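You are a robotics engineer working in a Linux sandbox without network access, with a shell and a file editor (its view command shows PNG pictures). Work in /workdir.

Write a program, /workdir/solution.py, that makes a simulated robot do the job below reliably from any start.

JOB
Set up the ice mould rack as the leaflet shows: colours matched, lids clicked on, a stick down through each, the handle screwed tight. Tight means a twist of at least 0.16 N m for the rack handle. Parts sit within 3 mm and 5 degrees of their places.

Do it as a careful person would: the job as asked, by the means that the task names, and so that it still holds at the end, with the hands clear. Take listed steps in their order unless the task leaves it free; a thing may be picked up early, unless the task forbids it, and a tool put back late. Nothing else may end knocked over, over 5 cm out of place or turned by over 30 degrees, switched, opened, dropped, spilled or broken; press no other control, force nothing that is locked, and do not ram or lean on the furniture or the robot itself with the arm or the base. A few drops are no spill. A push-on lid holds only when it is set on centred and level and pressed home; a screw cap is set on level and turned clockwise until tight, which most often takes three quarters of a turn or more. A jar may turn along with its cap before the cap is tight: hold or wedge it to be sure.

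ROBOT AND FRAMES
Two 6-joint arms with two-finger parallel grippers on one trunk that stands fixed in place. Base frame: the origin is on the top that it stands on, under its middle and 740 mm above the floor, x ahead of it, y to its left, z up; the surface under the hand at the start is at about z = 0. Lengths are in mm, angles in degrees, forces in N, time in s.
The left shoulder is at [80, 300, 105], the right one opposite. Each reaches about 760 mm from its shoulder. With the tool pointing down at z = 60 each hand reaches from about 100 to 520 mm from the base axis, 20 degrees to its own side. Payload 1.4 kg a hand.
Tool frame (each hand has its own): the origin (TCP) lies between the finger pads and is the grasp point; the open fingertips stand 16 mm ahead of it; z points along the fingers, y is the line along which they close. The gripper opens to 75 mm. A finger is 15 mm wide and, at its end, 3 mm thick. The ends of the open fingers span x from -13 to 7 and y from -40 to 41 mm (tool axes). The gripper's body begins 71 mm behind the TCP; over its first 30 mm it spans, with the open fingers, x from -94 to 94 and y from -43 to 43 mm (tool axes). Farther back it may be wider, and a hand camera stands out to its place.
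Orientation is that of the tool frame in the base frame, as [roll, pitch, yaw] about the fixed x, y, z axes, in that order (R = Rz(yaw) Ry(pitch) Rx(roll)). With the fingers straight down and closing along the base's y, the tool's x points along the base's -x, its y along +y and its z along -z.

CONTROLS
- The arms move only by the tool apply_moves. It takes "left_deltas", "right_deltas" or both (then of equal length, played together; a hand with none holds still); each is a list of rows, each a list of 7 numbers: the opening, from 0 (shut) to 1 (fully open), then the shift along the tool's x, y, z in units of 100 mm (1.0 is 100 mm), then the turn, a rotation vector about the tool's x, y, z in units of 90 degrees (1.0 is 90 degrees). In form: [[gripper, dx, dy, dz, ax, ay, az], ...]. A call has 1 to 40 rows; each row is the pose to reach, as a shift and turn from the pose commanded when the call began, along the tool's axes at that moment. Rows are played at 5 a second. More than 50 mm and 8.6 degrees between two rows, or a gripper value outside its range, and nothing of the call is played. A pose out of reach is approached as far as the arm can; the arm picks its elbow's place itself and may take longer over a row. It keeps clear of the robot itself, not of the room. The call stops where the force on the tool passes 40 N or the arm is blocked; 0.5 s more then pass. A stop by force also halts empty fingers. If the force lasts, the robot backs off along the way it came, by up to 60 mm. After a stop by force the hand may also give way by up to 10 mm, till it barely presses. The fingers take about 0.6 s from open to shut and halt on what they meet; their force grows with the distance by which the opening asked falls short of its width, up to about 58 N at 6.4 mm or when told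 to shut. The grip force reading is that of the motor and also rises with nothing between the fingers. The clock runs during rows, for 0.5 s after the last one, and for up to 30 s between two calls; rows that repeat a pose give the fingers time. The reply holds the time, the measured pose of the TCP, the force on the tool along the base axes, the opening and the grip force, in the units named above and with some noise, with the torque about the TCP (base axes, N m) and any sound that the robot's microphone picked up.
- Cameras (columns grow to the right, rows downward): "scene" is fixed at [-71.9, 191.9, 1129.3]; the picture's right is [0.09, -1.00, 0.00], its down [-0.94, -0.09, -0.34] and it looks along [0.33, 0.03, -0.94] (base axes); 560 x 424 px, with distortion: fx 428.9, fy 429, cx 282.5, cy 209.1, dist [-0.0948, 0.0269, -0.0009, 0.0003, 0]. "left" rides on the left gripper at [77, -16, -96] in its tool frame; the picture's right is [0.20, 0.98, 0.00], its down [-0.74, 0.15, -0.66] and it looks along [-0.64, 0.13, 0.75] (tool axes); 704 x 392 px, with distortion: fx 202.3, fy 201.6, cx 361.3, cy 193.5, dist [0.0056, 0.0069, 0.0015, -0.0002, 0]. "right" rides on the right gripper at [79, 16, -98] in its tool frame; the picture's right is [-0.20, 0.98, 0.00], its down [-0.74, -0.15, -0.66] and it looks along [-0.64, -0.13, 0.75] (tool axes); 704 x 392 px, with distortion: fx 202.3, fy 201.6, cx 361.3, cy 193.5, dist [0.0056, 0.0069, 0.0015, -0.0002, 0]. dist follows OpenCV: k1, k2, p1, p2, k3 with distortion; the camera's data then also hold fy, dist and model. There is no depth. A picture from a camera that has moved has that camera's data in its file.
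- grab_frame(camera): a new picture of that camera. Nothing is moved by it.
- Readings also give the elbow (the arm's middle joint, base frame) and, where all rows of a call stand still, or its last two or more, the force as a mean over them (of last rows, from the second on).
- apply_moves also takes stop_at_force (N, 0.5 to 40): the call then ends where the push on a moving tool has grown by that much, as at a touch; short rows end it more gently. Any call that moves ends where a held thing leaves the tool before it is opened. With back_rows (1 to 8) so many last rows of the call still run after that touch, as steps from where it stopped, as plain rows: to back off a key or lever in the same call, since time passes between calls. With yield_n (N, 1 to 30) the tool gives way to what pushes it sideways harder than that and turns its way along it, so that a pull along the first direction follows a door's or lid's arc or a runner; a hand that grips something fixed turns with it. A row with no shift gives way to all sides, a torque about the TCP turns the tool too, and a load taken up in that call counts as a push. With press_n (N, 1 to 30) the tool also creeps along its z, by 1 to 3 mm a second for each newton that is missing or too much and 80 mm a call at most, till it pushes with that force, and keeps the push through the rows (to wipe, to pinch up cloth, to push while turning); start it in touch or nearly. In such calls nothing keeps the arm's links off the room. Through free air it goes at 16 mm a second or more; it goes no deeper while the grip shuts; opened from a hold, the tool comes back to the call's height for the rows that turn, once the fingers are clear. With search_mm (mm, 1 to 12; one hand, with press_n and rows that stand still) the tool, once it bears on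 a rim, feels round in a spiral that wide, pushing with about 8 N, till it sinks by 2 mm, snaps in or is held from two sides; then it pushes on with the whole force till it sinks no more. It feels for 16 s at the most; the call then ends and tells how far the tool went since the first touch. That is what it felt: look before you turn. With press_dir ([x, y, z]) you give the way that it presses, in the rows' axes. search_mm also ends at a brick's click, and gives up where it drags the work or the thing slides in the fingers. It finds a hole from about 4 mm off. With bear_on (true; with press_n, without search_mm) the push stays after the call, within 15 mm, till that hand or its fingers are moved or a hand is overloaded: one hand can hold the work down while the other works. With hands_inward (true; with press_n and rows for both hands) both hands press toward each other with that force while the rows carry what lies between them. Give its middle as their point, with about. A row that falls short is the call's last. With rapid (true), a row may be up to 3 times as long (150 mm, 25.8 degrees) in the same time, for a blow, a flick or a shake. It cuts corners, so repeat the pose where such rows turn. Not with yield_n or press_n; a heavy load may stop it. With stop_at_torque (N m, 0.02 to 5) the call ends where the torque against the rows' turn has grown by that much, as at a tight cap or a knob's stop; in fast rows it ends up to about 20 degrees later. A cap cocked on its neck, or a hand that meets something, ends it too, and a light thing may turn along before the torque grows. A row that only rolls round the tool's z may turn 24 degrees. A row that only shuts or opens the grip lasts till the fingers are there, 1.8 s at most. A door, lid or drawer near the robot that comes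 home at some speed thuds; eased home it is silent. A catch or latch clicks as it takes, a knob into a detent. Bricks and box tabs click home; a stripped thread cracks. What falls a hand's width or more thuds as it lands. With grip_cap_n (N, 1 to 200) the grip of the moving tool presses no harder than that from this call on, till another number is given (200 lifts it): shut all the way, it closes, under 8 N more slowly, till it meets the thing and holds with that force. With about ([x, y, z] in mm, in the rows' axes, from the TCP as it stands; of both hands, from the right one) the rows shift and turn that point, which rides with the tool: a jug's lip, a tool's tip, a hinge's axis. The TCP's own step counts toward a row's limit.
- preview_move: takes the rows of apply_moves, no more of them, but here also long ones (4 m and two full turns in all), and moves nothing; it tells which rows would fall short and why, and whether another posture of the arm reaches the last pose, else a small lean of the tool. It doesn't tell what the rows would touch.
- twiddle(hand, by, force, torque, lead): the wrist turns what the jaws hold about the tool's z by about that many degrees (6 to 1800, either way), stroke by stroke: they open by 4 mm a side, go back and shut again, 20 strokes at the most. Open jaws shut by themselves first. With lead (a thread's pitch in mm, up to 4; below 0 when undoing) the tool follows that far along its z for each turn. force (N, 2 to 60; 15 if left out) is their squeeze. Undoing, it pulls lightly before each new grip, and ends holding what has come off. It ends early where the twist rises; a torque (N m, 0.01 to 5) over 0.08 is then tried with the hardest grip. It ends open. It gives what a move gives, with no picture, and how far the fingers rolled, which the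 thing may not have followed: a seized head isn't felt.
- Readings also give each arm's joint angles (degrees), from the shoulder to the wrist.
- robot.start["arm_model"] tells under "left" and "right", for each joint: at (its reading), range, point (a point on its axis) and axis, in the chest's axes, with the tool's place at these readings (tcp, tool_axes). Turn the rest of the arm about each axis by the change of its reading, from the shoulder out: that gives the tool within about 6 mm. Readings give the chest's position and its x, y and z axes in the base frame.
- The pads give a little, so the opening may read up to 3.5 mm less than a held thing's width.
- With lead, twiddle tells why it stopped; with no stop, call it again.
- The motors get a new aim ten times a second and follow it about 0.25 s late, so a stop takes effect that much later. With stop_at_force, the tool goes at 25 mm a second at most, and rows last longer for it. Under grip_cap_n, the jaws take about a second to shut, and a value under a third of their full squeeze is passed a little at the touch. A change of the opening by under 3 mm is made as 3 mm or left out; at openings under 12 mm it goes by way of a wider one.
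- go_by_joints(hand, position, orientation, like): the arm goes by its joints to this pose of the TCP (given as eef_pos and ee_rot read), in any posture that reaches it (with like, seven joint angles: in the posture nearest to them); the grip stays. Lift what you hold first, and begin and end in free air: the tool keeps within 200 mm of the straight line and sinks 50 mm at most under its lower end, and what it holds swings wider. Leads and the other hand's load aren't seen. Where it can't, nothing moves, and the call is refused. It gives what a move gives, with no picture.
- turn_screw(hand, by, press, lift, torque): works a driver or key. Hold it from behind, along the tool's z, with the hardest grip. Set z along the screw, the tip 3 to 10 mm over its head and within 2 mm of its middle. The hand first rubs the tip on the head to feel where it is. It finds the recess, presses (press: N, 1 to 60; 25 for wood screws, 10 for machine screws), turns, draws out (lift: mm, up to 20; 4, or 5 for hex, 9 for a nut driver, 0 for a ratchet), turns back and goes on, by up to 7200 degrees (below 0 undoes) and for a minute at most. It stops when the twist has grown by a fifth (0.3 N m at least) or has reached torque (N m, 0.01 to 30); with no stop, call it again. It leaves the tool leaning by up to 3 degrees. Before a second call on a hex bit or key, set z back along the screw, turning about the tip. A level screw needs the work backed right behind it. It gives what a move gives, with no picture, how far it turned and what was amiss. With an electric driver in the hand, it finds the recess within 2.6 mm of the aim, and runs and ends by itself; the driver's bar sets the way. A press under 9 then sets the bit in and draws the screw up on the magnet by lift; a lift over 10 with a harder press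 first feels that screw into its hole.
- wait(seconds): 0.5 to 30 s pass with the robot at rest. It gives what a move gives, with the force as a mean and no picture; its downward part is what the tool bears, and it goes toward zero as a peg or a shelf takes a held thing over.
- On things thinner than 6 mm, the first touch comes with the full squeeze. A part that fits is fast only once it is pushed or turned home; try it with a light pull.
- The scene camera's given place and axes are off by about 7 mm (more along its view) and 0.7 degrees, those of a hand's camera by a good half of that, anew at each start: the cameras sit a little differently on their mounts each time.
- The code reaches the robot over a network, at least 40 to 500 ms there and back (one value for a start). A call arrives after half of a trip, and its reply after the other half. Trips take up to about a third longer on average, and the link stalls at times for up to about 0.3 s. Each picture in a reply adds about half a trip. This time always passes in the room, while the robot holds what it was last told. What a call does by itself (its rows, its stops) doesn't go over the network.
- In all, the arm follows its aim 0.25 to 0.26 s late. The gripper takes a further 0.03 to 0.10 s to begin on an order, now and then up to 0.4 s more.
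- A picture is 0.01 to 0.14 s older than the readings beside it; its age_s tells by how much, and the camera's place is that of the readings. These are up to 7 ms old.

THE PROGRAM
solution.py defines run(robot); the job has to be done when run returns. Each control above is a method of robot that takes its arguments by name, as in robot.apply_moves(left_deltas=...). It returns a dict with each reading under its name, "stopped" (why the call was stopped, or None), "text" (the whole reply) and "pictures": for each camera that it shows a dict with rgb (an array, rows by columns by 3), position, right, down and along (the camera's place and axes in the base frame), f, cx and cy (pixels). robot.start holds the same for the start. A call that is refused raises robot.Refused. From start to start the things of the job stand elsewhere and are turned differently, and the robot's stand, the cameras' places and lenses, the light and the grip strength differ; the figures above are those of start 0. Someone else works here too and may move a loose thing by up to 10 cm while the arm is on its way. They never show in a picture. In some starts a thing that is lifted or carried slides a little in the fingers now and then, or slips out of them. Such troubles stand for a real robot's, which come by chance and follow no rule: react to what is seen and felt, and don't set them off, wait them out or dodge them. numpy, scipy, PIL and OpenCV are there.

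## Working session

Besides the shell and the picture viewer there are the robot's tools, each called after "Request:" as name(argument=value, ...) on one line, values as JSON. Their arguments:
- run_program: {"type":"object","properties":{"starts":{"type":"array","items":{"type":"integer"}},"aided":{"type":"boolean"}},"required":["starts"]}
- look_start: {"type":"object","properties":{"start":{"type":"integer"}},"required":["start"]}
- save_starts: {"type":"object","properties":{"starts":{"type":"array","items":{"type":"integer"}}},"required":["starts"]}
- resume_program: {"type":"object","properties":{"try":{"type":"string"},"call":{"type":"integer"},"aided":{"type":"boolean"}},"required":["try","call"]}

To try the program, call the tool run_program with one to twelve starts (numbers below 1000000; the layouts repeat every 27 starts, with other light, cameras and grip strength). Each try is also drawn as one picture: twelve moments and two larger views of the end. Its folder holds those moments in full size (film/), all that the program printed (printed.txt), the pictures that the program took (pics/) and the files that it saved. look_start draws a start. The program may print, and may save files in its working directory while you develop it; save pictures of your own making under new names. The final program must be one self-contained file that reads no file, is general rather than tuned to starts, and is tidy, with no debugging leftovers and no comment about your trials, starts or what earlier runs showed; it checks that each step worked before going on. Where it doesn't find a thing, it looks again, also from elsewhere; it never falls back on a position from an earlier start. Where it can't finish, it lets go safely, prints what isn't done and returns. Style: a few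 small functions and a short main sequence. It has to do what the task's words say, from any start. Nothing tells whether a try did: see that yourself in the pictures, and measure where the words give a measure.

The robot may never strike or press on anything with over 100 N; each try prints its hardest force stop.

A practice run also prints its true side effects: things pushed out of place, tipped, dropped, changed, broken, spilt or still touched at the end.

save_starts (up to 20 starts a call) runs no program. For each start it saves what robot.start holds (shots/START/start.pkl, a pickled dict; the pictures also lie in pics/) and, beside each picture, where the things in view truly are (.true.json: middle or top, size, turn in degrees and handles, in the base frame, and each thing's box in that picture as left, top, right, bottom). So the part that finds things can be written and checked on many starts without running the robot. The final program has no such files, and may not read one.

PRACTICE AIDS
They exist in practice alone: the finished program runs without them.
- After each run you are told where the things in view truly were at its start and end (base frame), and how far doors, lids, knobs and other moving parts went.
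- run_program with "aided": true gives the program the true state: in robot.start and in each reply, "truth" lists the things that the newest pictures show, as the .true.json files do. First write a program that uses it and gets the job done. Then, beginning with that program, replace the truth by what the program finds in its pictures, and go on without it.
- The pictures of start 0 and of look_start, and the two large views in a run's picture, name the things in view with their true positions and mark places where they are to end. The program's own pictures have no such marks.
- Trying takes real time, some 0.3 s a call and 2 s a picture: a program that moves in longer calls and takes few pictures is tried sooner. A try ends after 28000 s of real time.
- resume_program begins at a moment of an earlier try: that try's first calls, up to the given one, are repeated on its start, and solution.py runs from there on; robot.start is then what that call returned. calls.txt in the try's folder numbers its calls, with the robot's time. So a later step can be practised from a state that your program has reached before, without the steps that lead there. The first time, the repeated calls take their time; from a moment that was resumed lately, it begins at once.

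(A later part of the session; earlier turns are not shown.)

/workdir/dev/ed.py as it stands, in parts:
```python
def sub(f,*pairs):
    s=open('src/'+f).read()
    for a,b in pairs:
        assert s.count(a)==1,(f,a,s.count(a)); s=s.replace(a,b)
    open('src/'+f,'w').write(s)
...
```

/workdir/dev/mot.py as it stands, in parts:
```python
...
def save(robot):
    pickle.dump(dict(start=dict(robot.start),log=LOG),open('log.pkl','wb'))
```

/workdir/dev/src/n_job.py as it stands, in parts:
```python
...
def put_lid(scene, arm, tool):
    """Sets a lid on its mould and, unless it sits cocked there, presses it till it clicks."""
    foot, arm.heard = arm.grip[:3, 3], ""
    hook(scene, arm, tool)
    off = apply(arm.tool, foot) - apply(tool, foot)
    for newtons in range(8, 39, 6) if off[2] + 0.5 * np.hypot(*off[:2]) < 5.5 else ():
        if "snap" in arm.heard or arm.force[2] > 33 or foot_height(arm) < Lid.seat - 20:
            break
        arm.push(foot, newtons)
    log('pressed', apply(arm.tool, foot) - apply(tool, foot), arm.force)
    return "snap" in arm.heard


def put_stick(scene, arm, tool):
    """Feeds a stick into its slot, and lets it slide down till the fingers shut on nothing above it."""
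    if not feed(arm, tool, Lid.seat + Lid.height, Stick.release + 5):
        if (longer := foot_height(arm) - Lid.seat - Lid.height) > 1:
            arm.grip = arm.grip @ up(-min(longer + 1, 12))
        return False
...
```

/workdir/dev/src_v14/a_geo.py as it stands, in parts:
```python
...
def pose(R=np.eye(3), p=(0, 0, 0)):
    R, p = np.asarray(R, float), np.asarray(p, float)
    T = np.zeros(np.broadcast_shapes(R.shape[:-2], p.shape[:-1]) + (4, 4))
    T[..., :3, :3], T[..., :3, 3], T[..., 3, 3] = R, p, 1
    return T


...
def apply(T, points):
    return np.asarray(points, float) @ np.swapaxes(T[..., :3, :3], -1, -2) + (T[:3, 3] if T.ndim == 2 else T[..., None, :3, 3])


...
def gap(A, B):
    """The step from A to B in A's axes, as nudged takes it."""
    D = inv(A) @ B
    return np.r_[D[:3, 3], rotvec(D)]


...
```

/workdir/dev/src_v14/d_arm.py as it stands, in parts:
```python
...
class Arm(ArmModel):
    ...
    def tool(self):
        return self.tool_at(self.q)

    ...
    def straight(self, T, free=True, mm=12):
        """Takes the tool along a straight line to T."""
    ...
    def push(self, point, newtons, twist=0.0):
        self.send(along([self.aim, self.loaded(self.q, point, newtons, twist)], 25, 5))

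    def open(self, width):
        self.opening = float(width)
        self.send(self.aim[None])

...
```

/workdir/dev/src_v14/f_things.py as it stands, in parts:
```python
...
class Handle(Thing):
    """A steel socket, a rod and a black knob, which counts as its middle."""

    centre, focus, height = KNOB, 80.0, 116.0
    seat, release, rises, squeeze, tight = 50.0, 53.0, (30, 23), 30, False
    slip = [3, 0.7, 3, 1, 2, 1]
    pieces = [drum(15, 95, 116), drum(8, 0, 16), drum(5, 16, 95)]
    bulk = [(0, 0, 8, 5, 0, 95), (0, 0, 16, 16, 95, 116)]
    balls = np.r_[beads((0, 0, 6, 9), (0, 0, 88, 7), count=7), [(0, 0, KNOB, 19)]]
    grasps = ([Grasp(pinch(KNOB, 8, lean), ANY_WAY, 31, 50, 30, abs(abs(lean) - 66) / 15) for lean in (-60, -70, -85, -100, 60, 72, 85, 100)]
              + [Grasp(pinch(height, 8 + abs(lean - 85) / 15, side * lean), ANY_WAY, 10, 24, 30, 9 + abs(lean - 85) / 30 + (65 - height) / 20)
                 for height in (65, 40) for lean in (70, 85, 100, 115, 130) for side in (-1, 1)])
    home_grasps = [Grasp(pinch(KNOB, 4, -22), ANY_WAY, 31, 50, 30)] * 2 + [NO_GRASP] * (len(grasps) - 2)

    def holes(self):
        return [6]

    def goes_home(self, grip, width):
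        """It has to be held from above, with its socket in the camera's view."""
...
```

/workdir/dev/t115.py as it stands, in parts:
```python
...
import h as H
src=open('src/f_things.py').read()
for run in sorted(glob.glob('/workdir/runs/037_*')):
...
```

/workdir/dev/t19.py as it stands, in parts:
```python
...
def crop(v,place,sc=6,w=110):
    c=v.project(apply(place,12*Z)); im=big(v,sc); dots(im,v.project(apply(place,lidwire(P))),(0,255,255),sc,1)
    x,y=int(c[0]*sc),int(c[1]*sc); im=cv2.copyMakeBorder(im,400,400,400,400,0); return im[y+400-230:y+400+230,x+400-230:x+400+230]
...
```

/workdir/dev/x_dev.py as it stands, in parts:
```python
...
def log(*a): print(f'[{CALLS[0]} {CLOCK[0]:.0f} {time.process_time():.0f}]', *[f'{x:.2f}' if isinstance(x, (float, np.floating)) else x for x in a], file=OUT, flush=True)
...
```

```bash
cd /workdir/dev; cat > /tmp/e.py <<'E'
from ed import *
sub('n_job.py',('''    log('pressed', apply(arm.tool, foot) - apply(tool, foot), arm.force)
    return "snap" in arm.heard
''','''    log('pressed', apply(arm.tool, foot) - apply(tool, foot), arm.force)
    if "snap" not in arm.heard:
        return False
    with suppress(Trouble):  # the fingertips come off the lid, so that they do not turn it as they open
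        arm.push(foot, 0)
        arm.straight(pose(tool[:3, :3], arm.tool[:3, 3] + 3 * Z), free=False)
    log('eased', gap(tool, arm.tool), arm.force)
    return True
'''))
E
PYTHONPATH=. python3 /tmp/e.py; cat src/a_geo.py | sed -n 1,196p | grep -n "def pinch" -A14; cat src/e_plan.py src/m_ways.py
```

```text
# ---------------------------------------------------------------- choosing grips

class Grasp:
    """A way to hold a part: the tool's pose in the part's axes, which may be turned about the part's upright."""

    def __init__(self, tool, turns, width, opening, squeeze, cost=0.0):
        self.turns, self.width, self.opening, self.squeeze, self.cost = turns, width, opening, squeeze, cost
        self.tools = pose(spin(Z, np.array(turns))) @ tool


def pinch(height, depth, lean, turn=0):
    """A tool pose that has this point of a part's upright so deep between the fingers, which lean about their closing line."""
    return pose(spin(Z, turn) @ spin(Y, lean) @ DOWN, height * Z) @ up(-depth)


def lean_of(grip):
    return np.degrees(np.arctan2(grip[0, 2], -grip[2, 2]))


ANY_WAY, EITHER_WAY = np.arange(0, 360, 11.25), (0, 180)
NO_GRASP = Grasp(np.eye(4), [0], 0, 0, 0, np.inf)


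def shunning(tools, failures):
    """The cost of trying tool poses that are like those that have failed."""
    unlike = np.linalg.norm((tools[:, None] - np.reshape(failures, (-1, 4, 4)))[..., :3, :] * (1, 1, 1, 0.02), axis=(2, 3))
    return np.where((unlike < 0.3).sum(1) < 2, 2 * (unlike < 0.6).sum(1), np.inf)


def accesses(arm, grasps, place, moves, obstacles, failures=(), leeway=0):
    """For each grasp of a part at this place: the cost of its best tool pose that can also make these shifts, and that pose."""
    which = np.concatenate([[n] * len(grasp.tools) for n, grasp in enumerate(grasps)])
    tools = place @ np.concatenate([grasp.tools for grasp in grasps])
    q = arm.joints_for(pose(p=moves)[:, None] @ tools)
    spare, room = np.minimum(slack(q), q[..., 2] - (0 if leeway else 38)).min(0) + min(leeway, 1.5), np.full(len(tools), -1.0)
    for opening in {grasp.opening for grasp in grasps}:
        some = (spare > 2) & np.array([grasps[n].opening == opening for n in which])
        if some.any():
            room[some] = arm.room(q[:, some], obstacles, opening).min(0) + leeway
    q = q[0]
    cost = 4 * ramp(room, 12, 1.5) ** 2 + 2 * ramp(spare, 8, 2) + ramp(q[:, 2], 60, 30) + abs(q[:, 4:]).sum(1) / 200 + shunning(tools, failures)
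    cost[room < 1.5] = np.inf
    best = [np.flatnonzero(which == n)[cost[which == n].argmin()] for n in range(len(grasps))]
    return cost[best] + [grasp.cost / 2 for grasp in grasps], tools[best]


def viewpoints(arm, point, R, obstacles, distance, part=None):
    """Free tool poses, the best first, that are turned about like R and have a point well in the camera's view, and a part there unhidden."""
    azimuth = heading(point - arm.base)
    roll = np.clip(wrap(heading(R[:, 1]) - azimuth - 90), -105, 105)
    turns = np.array([spin(spin(Z, azimuth) @ Y, -lean) @ R for lean in (0, 10, 20)]
                     + [leaning(azimuth, tilt, one) for one in (roll, roll / 2, 0, 80, -80) for tilt in (0, 10, 20, 30, 40, 50)])
    tools = np.concatenate([pose(turns, point - turns @ (0.15 * ahead, 0, ahead)) for ahead in (distance, 0.75 * distance, 1.5 * distance)])
    q = arm.joints_for(tools)
    room = arm.room(q, obstacles, max(arm.opening, arm.width), arm.carried)
    cost = 8 * ramp(room, 16, 0) + 3 * ramp(tools[:, 2, 3], 100, 60) + 8 * (slack(q) < 3) + np.add.outer(range(3), np.arange(len(turns)) / 20).ravel()
    tools, cost = tools[cost < 8], cost[cost < 8]
    if part is not None:
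        corners = apply(part.place, part.pieces[0][::5])
        cost += [6 * part.others.hide(corners, eye).mean() for eye in (tools @ arm.mount())[:, :3, 3]]
    return tools[np.argsort(cost)]


# ---------------------------------------------------------------- what to take next, and where to put it

STOP = 5.0  # the cost of setting a part down on its way


def pull(scene, part):
    """The shift that draws a lying handle out from under the rack's top plate; none for other parts."""
    if not isinstance(part, Handle) or part.tilt < 45:
        return np.zeros(3)
    shifts = np.outer(range(0, 120, 5), unit(part.place[:3, 2] * (1, 1, 0)))
    room = Obstacles(scene.rack.solids()).clearance(moved_balls(pose(p=shifts + 20 * Z) @ part.place, part.balls))
    return shifts[np.argmax(room > 4)] * (room[0] < -6)


def reach(scene, arm, part, place, rise, grasps=None):
    """For each grasp of a part at this place, its cost and its best tool pose."""
    moves = np.outer((0, 0.5, 1), rise * Z)
    if place is part.place and (out := pull(scene, part)).any():
        moves = np.r_[moves, moves + out]
    under = [mould for mould in scene.seated(Mould).values() if isinstance(part, Lid) and np.linalg.norm((mould.place - place)[:2, 3]) < 10]
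    leeway = 1.5 if arm.held else scene.daring  # a part that is in the hand has to go somewhere
    return accesses(arm, grasps or part.grasps, place, moves, scene.obstacles(arm, part, *under), part.failures, leeway)


def grasp_costs(scene, part, places):
    """The costs of each grasp by each arm for a part at each of these places."""
    return np.array([[reach(scene, arm, part, place, part.rises[0])[0] for arm in scene.workers] for place in places])


def homes(scene, part, holes):
    return [scene.rack.seat_for(hole, part.release) for hole in holes]


def home_costs(scene, part, holes):
    return np.array([[reach(scene, arm, part, place, part.rises[1], part.home_grasps)[0] for arm in scene.workers] for place in homes(scene, part, holes)])


def ill_placed(scene, part):
    """Whether a part has to be moved before its turn: it lies under the rack's top, or can be got at now but not beside the full rack."""
    if pull(scene, part).any():
        return True
    if part.score <= SURE or type(part) is scene.due() or Obstacles(scene.rack.solids()).distance(part.middle, 140) >= 140:
        return False
    return all(np.isfinite(grasp_costs(one, part, [part.place])).any() == (one is scene) for one in (scene.when_due(part), scene))


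def free_spots(scene, part, radius):
    spots = scene.table.spots(Obstacles(scene.solids(part) + [solid for arm in scene.arms for solid in arm.solids()[3:5]]), radius)
    return [spot for spot in spots if 190 < np.linalg.norm((spot - scene.nearest_arm(spot).base)[:2]) < 480]


def stops(scene, part):
    """Places on the table where a part can be set down for another grip, and the cost of getting it home from each."""
    scene = scene.when_due(part)
    places = [place for spot in free_spots(scene, part, 42)[:16] for place in part.rests(spot, heading(spot - scene.nearest_arm(spot).base))]
    around = Obstacles(scene.solids(part), scene.table)
    places = [place for place in places if around.apart(moved_balls(place, part.balls)) > 10
              and scene.table.flat(apply(place, np.outer(np.linspace(-10, part.height + 10, 9), Z)))]
    if not places:
        return [], np.zeros((0, len(scene.workers), len(part.grasps))), np.zeros(0)
    costs = grasp_costs(scene, part, places)
    home = onward = home_costs(scene, part, scene.free_holes(part)).min(0)
    for _ in range(2):
        rest = STOP + (costs + onward).min((1, 2))
        onward = np.minimum(home, (costs + rest[:, None, None]).min(0))
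    return places, costs, rest


def choose(scene, parts):
    """The part to take next, with the arm, the grasp and the hole for it. Holes that will be hard to get at later come first."""
    holes, kind = sorted({hole for part in parts for hole in scene.free_holes(part)}), type(parts[0])
    seats = [kind(scene.rack.seat_for(hole, kind.seat)) for hole in holes]
    later = copy(scene)
    later.things = [thing for thing in scene.things if thing not in parts] + seats
    take, take_later = (np.array([grasp_costs(one, part, [part.place])[0] for part in parts]) for one in (scene, later))
    home, home_later = (np.array([home_costs(one, seat, [hole])[0] for seat, hole in zip(seats, holes)]) for one in (scene, later))
    loss = np.minimum(home_later, home + 6).clip(0, 99) - home.clip(0, 99)
    unfit = np.array([[0 if hole in part.holes() else np.inf for hole in holes] for part in parts])[..., None, None]
    ways = []
    for n, m in zip(*linear_sum_assignment(np.minimum((take_later[:, None] + home + loss / 2 + unfit).min((2, 3)), 30))):
        total = take[n] + home[m] + unfit[n, m]
        arm, grasp = np.unravel_index(total.argmin(), total.shape)
        if np.isfinite(total.min()) and kind is scene.due():
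            wait = take[n, arm, grasp] - take_later[n, arm, grasp] - loss[m, arm, grasp] - 0.2 * home[m, arm, grasp]
            ways.append((wait + 0.3 * take[n, arm, grasp] - 2 * parts[n].checked, n, arm, grasp, holes[m]))
    for n in np.argsort(take.min((1, 2))):
        if not ways:
            _, costs, rest = stops(scene, parts[n])
            total = take[n] + (costs + rest[:, None, None]).min(0, initial=np.inf)
            ways += [(0, n, *np.unravel_index(total.argmin(), total.shape), None)] * int(np.isfinite(total.min()))
    if not ways:
        return None
    _, n, arm, grasp, hole = min(ways)
    return parts[n], scene.workers[arm], parts[n].grasps[grasp], hole


def destination(scene, arm, wanted, home=True):
    """Where the held part is to go: a hole, the wanted one if it can, or None for the table; and the tool's pose there."""
    def ways_to(place, rise, more, hole):
        return [(cost + more, hole, tool) for cost, tool in zip(*reach(scene, arm, part, place, rise, grasps)) if np.isfinite(cost)]
    part, tool = arm.held, inv(arm.grip)
    holes = scene.free_holes(part) if home and type(part) is scene.due() and part.goes_home(arm.grip, arm.width) else []
    grasps = [Grasp(pose(spin(tool[:3, 1], tilt)) @ tool, part.grasps[0].turns, arm.width, arm.width + 16, arm.squeeze, 5 * abs(tilt)) for tilt in part.tilts]
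    ways = [way for hole, place in zip(holes, homes(scene, part, holes)) for way in ways_to(place, part.rises[1], 3 * (hole != wanted), hole)]
    if part.misses >= part.patience or not ways:
        places, _, rest = stops(scene, part)
        ways += [way for place, more in zip(places, rest) for way in ways_to(place, part.rises[0], min(more, 99) - 50, None)]
    if not ways:
        raise Trouble(f"the {part} cannot be put anywhere with this grip")
    return min(ways, key=lambda way: way[0])[1:]
```

```bash
cd /workdir/dev; grep -n "handle" /workdir/runs/043_start180/out.txt | cut -c1-220 | head -40; grep -n "LOST" -B8 /workdir/runs/043_start180/out.txt | cut -c1-200
```

```text
4:[80 132 26] purple lid [323 -16  15] t0 0.97 | green lid [ 77 149  12] t1 0.97 | green lid [ 154 -217   10] t2 0.92 | orange lid [324  61  16] t1 0.91 | green mould [405 417  46] t0 0.89 | green mould [217 432  48] t0 
333:[622 938 66] choose handle [362.5 569.3  27.8] 77.90 left 5 None
334:[624 945 66] check handle [359.5 571.3  27.2] 78.26 0.69
335:[624 945 69] choose handle [360.1 572.   24.2] 85.15 left 5 None
336:[626 950 69] hover handle [ 1.  -1.2 -2.7 -0.6 -0.7  0. ] 0.67
339:[633 958 74] deliver handle None [  41.9   14.4  108.6   60.4   17.4 -103.4]
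342:[634 966 74] LOST handle [325.9 561.9  90.4] 0.00
343:[644 982 78] choose handle [355.3 553.1  24.8] 82.06 left 5 None
344:[646 990 78] check handle [356.1 552.7  22.8] 83.36 0.59
345:[646 990 80] choose handle [355.7 552.4  23.9] 84.35 left 5 None
346:[648 994 81] hover handle [ 0.7  0.  -2.   0.8 -0.5 -0.1] 0.70
349:[657 1006 86] deliver handle None [ 44.4  13.3 110.1  58.1  12.9 -99.7]
350:[661 1020 86] touch down handle [206.5 583.   14.8] [-1.4 -0.3  0.8  0.1 -0.1 -0.1] [0.8 0.7 4.2]
351:[664 1023 86] choose handle [289.8 519.7  24. ] 85.00 left 1 6
352:[666 1030 86] check handle [292.9 515.2  20.5] 86.78 0.72
353:[666 1030 86] choose handle [292.5 515.2  23.8] 84.54 left 1 6
354:[668 1032 87] hover handle [ 0.8  1.  -1.1 -0.2 -0.4  0. ] 0.67
357:[676 1046 87] touch down handle [480. 520.   0.] [-0.7 -0.4 -0.8  0.1  0.   0. ] [ 0.6 -0.7  2.2]
372:[692 1066 88] deliver handle 6 [-13.4 -19.1 112.6  64.4  -1.    2.7]
334-[624 945 66] check handle [359.5 571.3  27.2] 78.26 0.69
335-[624 945 69] choose handle [360.1 572.   24.2] 85.15 left 5 None
336-[626 950 69] hover handle [ 1.  -1.2 -2.7 -0.6 -0.7  0. ] 0.67
337-[631 957 69] shut 30.80 31 [-1.1  0.5 -0.5 -0.1  0.   0. ] [ 0.1 -0.9  1.6]
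338-[633 958 72] in hand [-1.2  0.1 -0.2  0.7  4.8  1.9] 0.80
339-[633 958 74] deliver handle None [  41.9   14.4  108.6   60.4   17.4 -103.4]
340-[634 966 74]    >> apply_moves stopped in row 5 (left hand): the held thing left the tool; the commanded pose is now the measured one stopped in row 5 (left hand): the held thing left the tool; th
341-[634 966 74] TROUBLE stopped in row 5 (left hand): the held thing left the tool; the commanded pose is now the measured one
342:[634 966 74] LOST handle [325.9 561.9  90.4] 0.00
```

```bash
cd /workdir/runs; grep -H "LOST" 03[5-9]_*/out.txt 04*/out.txt | cut -c1-140; ls -d 03[5-9]_* 04* | wc -l; grep -h "choose handle" 039_*/out.txt 04*/out.txt | awk '{print $(NF-1)}' | sort | uniq -c
```

```text
037_start154/out.txt:[158 256 29] LOST orange mould [345.4 248.9  79.3] 30.20
040_start155/out.txt:[637 1002 1] LOST handle [231.1 623.9  93.4] 0.00
041_start156/out.txt:[240 464 49] LOST purple mould [260.4 454.6 104. ] 32.60
041_start160/out.txt:[642 931 77] LOST handle [272.2 467.7  33.8] 0.00
041_start161/out.txt:[663 1032 73] LOST handle [424.2 363.8  52.1] 0.00
042_start179/out.txt:[669 1165 80] LOST handle [213.1 524.5  61.2] 0.00
043_start180/out.txt:[634 966 74] LOST handle [325.9 561.9  90.4] 0.00
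64
      6 0
     63 1
      1 10
      7 11
      5 12
      1 13
      5 14
      3 2
     11 3
      4 4
     19 5
      3 6
      6 7
      2 9
```

```bash
cd /workdir/runs; sed -n 333,349p 043_start180/out.txt | cut -c1-200; awk '$1>=950 && $1<=970' 043_start180/moves.txt; ls 043_start180/pics | tail -60 | head -30; grep -n "LOST" -B9 042_start179/out.txt | cut -c1-200;  grep -n "LOST" -B9 040_start155/out.txt | cut -c1-200
```

```text
[622 938 66] choose handle [362.5 569.3  27.8] 77.90 left 5 None
[624 945 66] check handle [359.5 571.3  27.2] 78.26 0.69
[624 945 69] choose handle [360.1 572.   24.2] 85.15 left 5 None
[626 950 69] hover handle [ 1.  -1.2 -2.7 -0.6 -0.7  0. ] 0.67
[631 957 69] shut 30.80 31 [-1.1  0.5 -0.5 -0.1  0.   0. ] [ 0.1 -0.9  1.6]
[633 958 72] in hand [-1.2  0.1 -0.2  0.7  4.8  1.9] 0.80
[633 958 74] deliver handle None [  41.9   14.4  108.6   60.4   17.4 -103.4]
[634 966 74]    >> apply_moves stopped in row 5 (left hand): the held thing left the tool; the commanded pose is now the measured one stopped in row 5 (left hand): the held thing left the tool; the co
[634 966 74] TROUBLE stopped in row 5 (left hand): the held thing left the tool; the commanded pose is now the measured one
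[634 966 74] LOST handle [325.9 561.9  90.4] 0.00
[644 982 78] choose handle [355.3 553.1  24.8] 82.06 left 5 None
[646 990 78] check handle [356.1 552.7  22.8] 83.36 0.59
[646 990 80] choose handle [355.7 552.4  23.9] 84.35 left 5 None
[648 994 81] hover handle [ 0.7  0.  -2.   0.8 -0.5 -0.1] 0.70
[655 1004 81] shut 30.50 31 [-1.6 -0.3 -1.4 -0.2 -0.   0.1] [-0.1 -0.1  0.2]
[657 1006 83] in hand [-0.7  0.3 -0.   0.3  0.1  1.2] 0.78
[657 1006 86] deliver handle None [ 44.4  13.3 110.1  58.1  12.9 -99.7]
580_left.json
580_left.png
587_left.json
587_left.png
589_left.json
589_left.png
605_left.json
605_left.png
608_left.json
608_left.png
610_left.json
610_left.png
618_left.json
618_left.png
620_left.json
620_left.png
638_left.json
638_left.png
640_left.json
640_left.png
643_left.json
643_left.png
653_left.json
653_left.png
655_left.json
655_left.png
673_left.json
673_left.png
675_left.json
675_left.png
336-[654 1135 74] slid 0.00
337-[659 1140 74] PLACED stick 4 [ 0.3 -1.1  0.  -0.1 -0.   0. ] 1.00 
338-[659 1140 77] choose handle [212.9 518.6  29.9] 82.78 left 5 None
339-[661 1149 77] check handle [212.5 521.6  25.4] 84.05 0.77
340-[661 1149 80] choose handle [213.  522.7  22.2] 84.86 left 5 None
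341-[663 1154 80] hover handle [-1.9  1.5 -3.2  0.4  0.7 -0. ] 0.72
342-[668 1163 80] shut 31.00 31 [-2.2 -0.5 -3.   0.3 -0.3  0.3] [-0.5  0.8  0.3]
343-[669 1165 80]    >> apply_moves stopped in row 3 (left hand): the held thing left the tool; the commanded pose is now the measured one stopped in row 3 (left hand): the held thing left the tool; t
344-[669 1165 80] TROUBLE stopped in row 3 (left hand): the held thing left the tool; the commanded pose is now the measured one
345:[669 1165 80] LOST handle [213.1 524.5  61.2] 0.00
1-[630 0 1] choose handle [278.5 536.4  24. ] 85.08 left 1 6
2-[632 994 1] hover handle [ 0.6  0.8 -0.   0.2 -0.2 -0. ] 0.64
3-[635 998 1] shut 30.40 31 [ 0.3  1.2 -2.1 -0.2 -0.3 -0.2] [-0.8 -1.   1.3]
4-[636 1000 1] swing -69.68 [150. 720.  -0.] 69.68 [ 78.8  -3.7 140.1 -27.3   0.1  -3.5] 23.41
5-[637 1002 1]    >> apply_moves stopped in row 5 (left hand): the held thing left the tool; the commanded pose is now the measured one stopped in row 5 (left hand): the held thing left the tool; the 
6-[637 1002 1] TROUBLE stopped in row 5 (left hand): the held thing left the tool; the commanded pose is now the measured one
7:[637 1002 1] LOST handle [231.1 623.9  93.4] 0.00
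```

```bash
cd /workdir/runs; ls 043_start180/pics | grep png | awk -F_ '$1>900' | tr '\n' ' '; awk '$1>=620 && $1<=640' 043_start180/moves.txt; sed -n 620,640p 043_start180/calls.txt | cut -c1-150;  ls 043_start180/pics | grep png | tail -30 | tr '\n' ' '
```

```text
620 l 3 [326.6 168.1 179.9] q [ 18.7   0.5   0.   91.6  79.   62.3 -74.6] F [-1.9  0.6 -2.3] w 17.1
621 l 3 [313.2 202.3 202.2] q [ 11.  -10.9   0.   98.3  77.9  59.2 -82.7] F [ 0.7 -0.3  1.7] w 17.1
623 l 19 [390.9 578.  112. ] q [-38.4  42.2   0.   48.9  81.9  88.6 -21.5] F [-1.9 -2.1 -1.2] w 50.1
625 l 4 [359.9 572.6  62.8] q [-42.1  27.3   0.   83.9  56.2  84.2 -24.9] F [3.5 3.3 0. ] w 50.1
627 l 2 [361.6 574.9  43.7] q [-41.9  28.9   0.   85.9  52.8  84.9 -24.5] F [0.  0.3 1.2] w 50.1
628 l 3 [361.9 574.7  43.6] q [-41.9  28.9   0.   85.9  52.7  84.8 -24.5] F [ 0.3  0.7 -0.2] w 50.1
629 l 3 [360.6 574.4  43. ] q [-41.9  28.8   0.   86.1  52.7  84.8 -24.5] F [1.1 0.5 0.8] w 50.1
630 l 1 [359.5 574.2  35. ] q [-42.   28.9   0.   87.9  50.8  84.8 -24.6] F [1.3 0.5 0.5] w 50.1
631 l 3 [359.2 574.   34.2] q [-42.1  28.9   0.   88.   50.7  84.8 -24.6] F [ 0.1 -0.9  1.6] w 30.8
632 l 3 [360.  573.8  60.7] q [-41.9  28.5   0.   82.5  57.3  84.8 -24.7] F [-0.5  0.7 -1.3] w 30.8
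634 l 23 [324.8 564.4  93. ] q [-45.   21.9   0.   84.8  62.   89.9  -0.1] F [1.1 0.9 0.5] w 0.0
635 l 1 [324.8 564.4  93. ] q [-45.   21.9   0.   84.8  62.   89.9  -0.1] F [ 0.4  0.  -0.2] w 0.0
636 l 1 [325.  564.2  93. ] q [-44.9  21.9   0.   84.8  62.   89.9  -0.1] F [0.2 0.2 0.1] w 17.1
637 l 3 [324.5 563.9 121.5] q [-45.   21.9   0.   78.2  68.7  89.9  -0.1] F [-2.4 -1.4 -1.3] w 17.1
638 l 3 [324.8 564.  122.2] q [-45.   21.9   0.   78.1  68.8  89.9  -0.1] F [-1.4 -0.9 -1. ] w 0.0
639 l 14 [319.3 528.  190.5] q [-33.4   9.2   0.   80.5  78.   92.3 -69.1] F [3.7 2.4 1.8] w 0.0
620 936.6 s apply_moves
621 937.9 s apply_moves
622 938.1 s grab_frame
623 945.2 s apply_moves
624 945.4 s grab_frame
625 949.6 s apply_moves
626 949.8 s grab_frame
627 951.0 s apply_moves
628 952.3 s apply_moves
629 953.6 s apply_moves
630 954.5 s apply_moves
631 956.6 s apply_moves
632 957.9 s apply_moves
633 960.7 s grab_frame
634 965.7 s apply_moves
635 966.6 s apply_moves
636 967.7 s apply_moves
637 969.0 s apply_moves
638 971.1 s apply_moves
639 974.7 s apply_moves
640 974.9 s grab_frame
580_left.png 587_left.png 589_left.png 605_left.png 608_left.png 610_left.png 618_left.png 620_left.png 638_left.png 640_left.png 643_left.png 653_left.png 655_left.png 673_left.png 675_left.png 678_left.png 685_left.png 692_left.png 694_left.png 696_left.png 698_left.png 700_left.png 710_left.png 712_left.png 719_left.png 721_left.png 727_left.png 744_left.png 746_left.png 748_left.png 
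```

```bash
cd /workdir/runs/043_start180; grep grab_frame calls.txt | tail -32 | awk '{printf "%s ",$1}'; python3 - <<'E'
from PIL import Image
import glob
fs=sorted(glob.glob('pics/*.png'),key=lambda f:int(f.split('/')[1].split('_')[0]))
print([f[5:8] for f in fs[-32:]])
E
```

```text
526 529 531 538 540 556 558 560 568 570 588 590 592 602 604 622 624 626 633 640 642 644 646 648 657 659 666 668 674 690 692 694 ['574', '578', '580', '587', '589', '605', '608', '610', '618', '620', '638', '640', '643', '653', '655', '673', '675', '678', '685', '692', '694', '696', '698', '700', '710', '712', '719', '721', '727', '744', '746', '748']
```

```bash
cd /workdir/runs/043_start180; python3 - <<'E'
from PIL import Image
ims=[Image.open(f'pics/{n}_left.png').convert('RGB').crop((180,60,560,392)).resize((760,664),Image.LANCZOS) for n in ('678','685','700','710')]
S=Image.new('RGB',(1520,1328))
for i,m in enumerate(ims): S.paste(m,(i%2*760,i//2*664))
S.save('/workdir/dev/a.png')
E
```

```text
(no output)
```

View /workdir/dev/a.png

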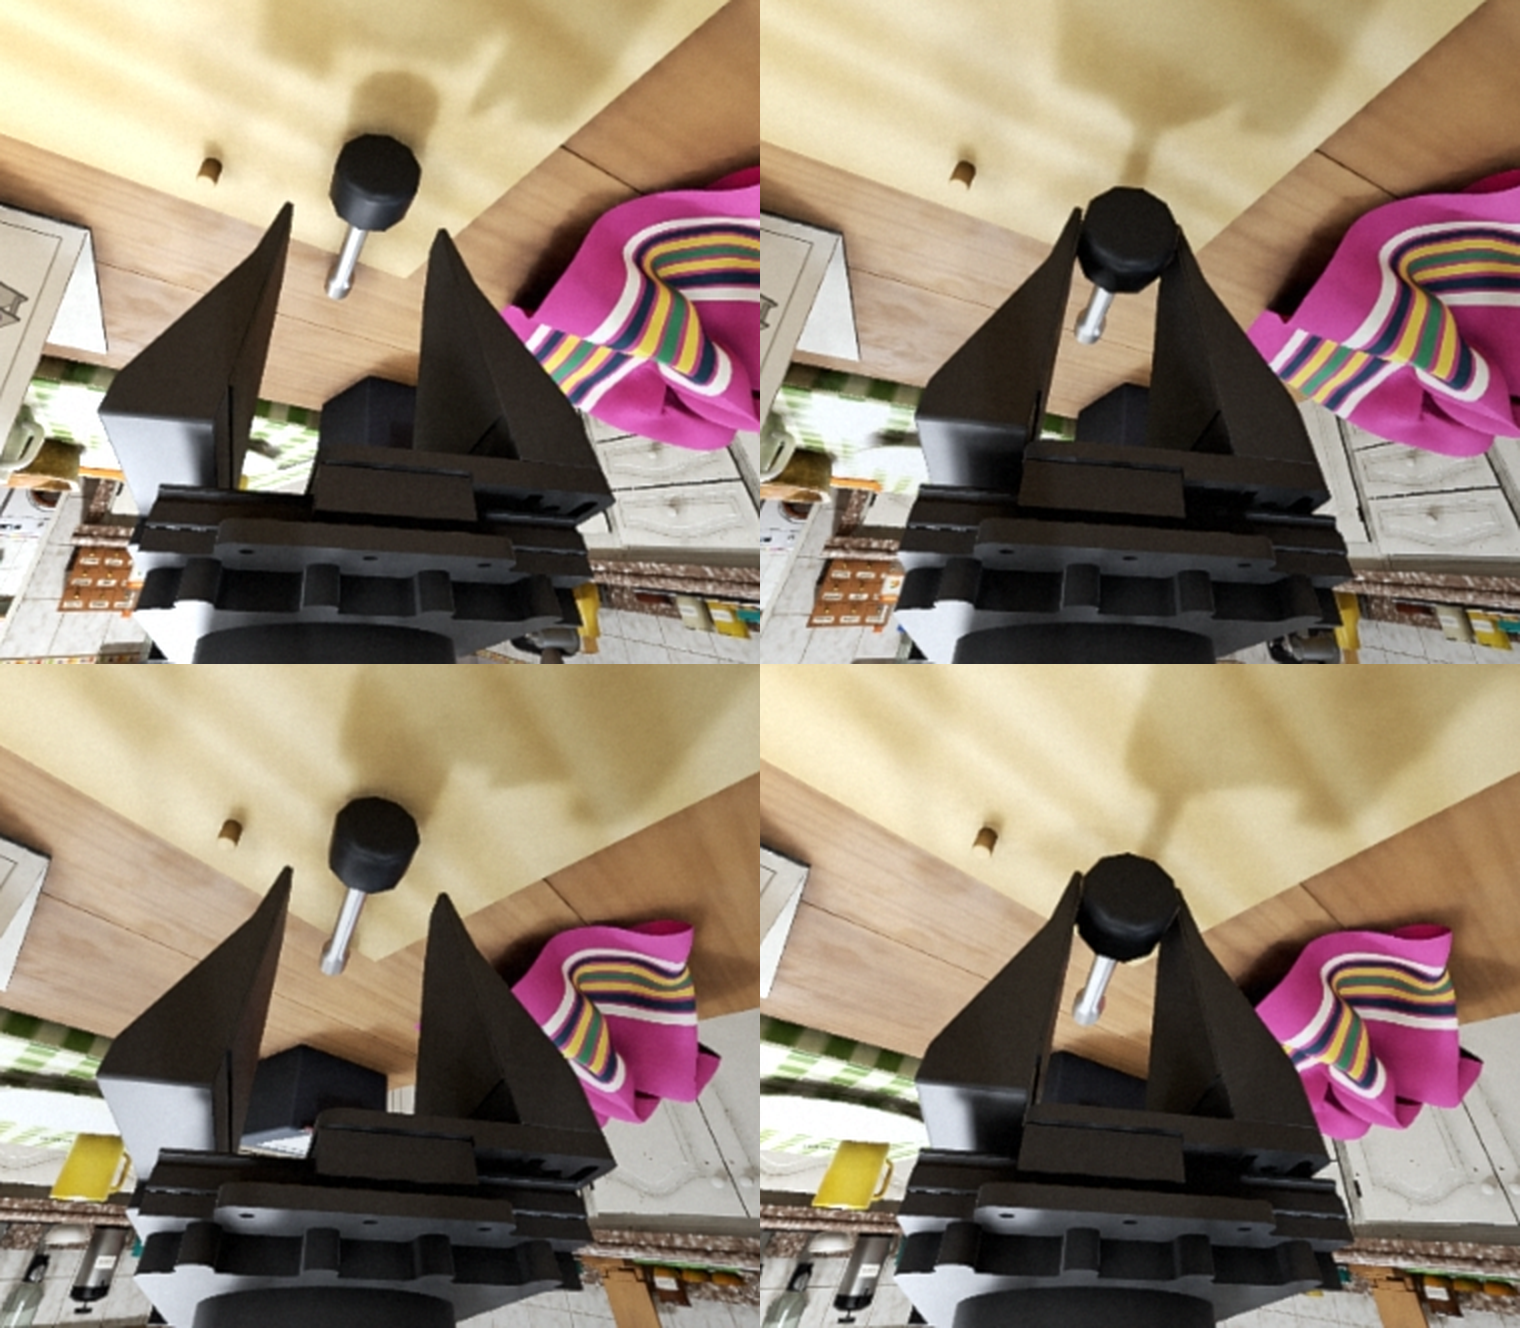

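```bash
cd /workdir/dev; cat > /tmp/e.py <<'E'
from ed import *
sub('f_things.py',
('ANY_WAY, 31, 50, 30, abs(abs(lean) - 66) / 15)','ANY_WAY, 31, 50, 45, abs(abs(lean) - 66) / 15)'),
('ANY_WAY, 10, 24, 30, 9 + abs(lean - 85) / 30','ANY_WAY, 10, 24, 45, 9 + abs(lean - 85) / 30'))
E
PYTHONPATH=. python3 /tmp/e.py; ./b.sh e0; cp -r src src_v15; cat release.py; python3 release.py /tmp/tidy.py; wc /tmp/tidy.py
```

```text
"""builds the tidy program"""
import glob,re,ast,sys
src=''.join(open(f).read() for f in sorted(glob.glob('/workdir/dev/src/[a-w]_*.py')))
keep=[l for l in src.split('\n') if not (re.match(r'\s*(log|checkpoint)\(',l) or l.endswith('# dbg'))]
out='\n'.join(keep); tree=ast.parse(out)
for l in src.split('\n'):
    if re.match(r'\s*log\(',l) and re.search(r'examine|refit|arm\.(shut|open|look|send)',l): print('SIDE EFFECT?',l)
# unused locals and names
for fn in ast.walk(tree):
    if isinstance(fn,ast.FunctionDef):
        st={n.id for n in ast.walk(fn) if isinstance(n,ast.Name) and isinstance(n.ctx,ast.Store)}; ld={n.id for n in ast.walk(fn) if isinstance(n,ast.Name) and isinstance(n.ctx,ast.Load)}
        if st-ld-{'_'}: print('unused in',fn.name,st-ld-{'_'})
        if len(re.findall(r'\b'+fn.name+r'\b',out))<2 and fn.name not in('run','__str__'): print('unused function',fn.name)
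for w in ('log(','truth','Spy','dbg','pickle','open(\''): 
    for l in keep:
        if re.search(r'(?<![\w.])'+re.escape(w),l): print('LEFT',l)
open(sys.argv[1] if len(sys.argv)>1 else '/workdir/solution.py','w').write(out); print(len(keep),'lines; longest',max(map(len,keep)))
2313 lines; longest 162
  2312  15670 118297 /tmp/tidy.py
```

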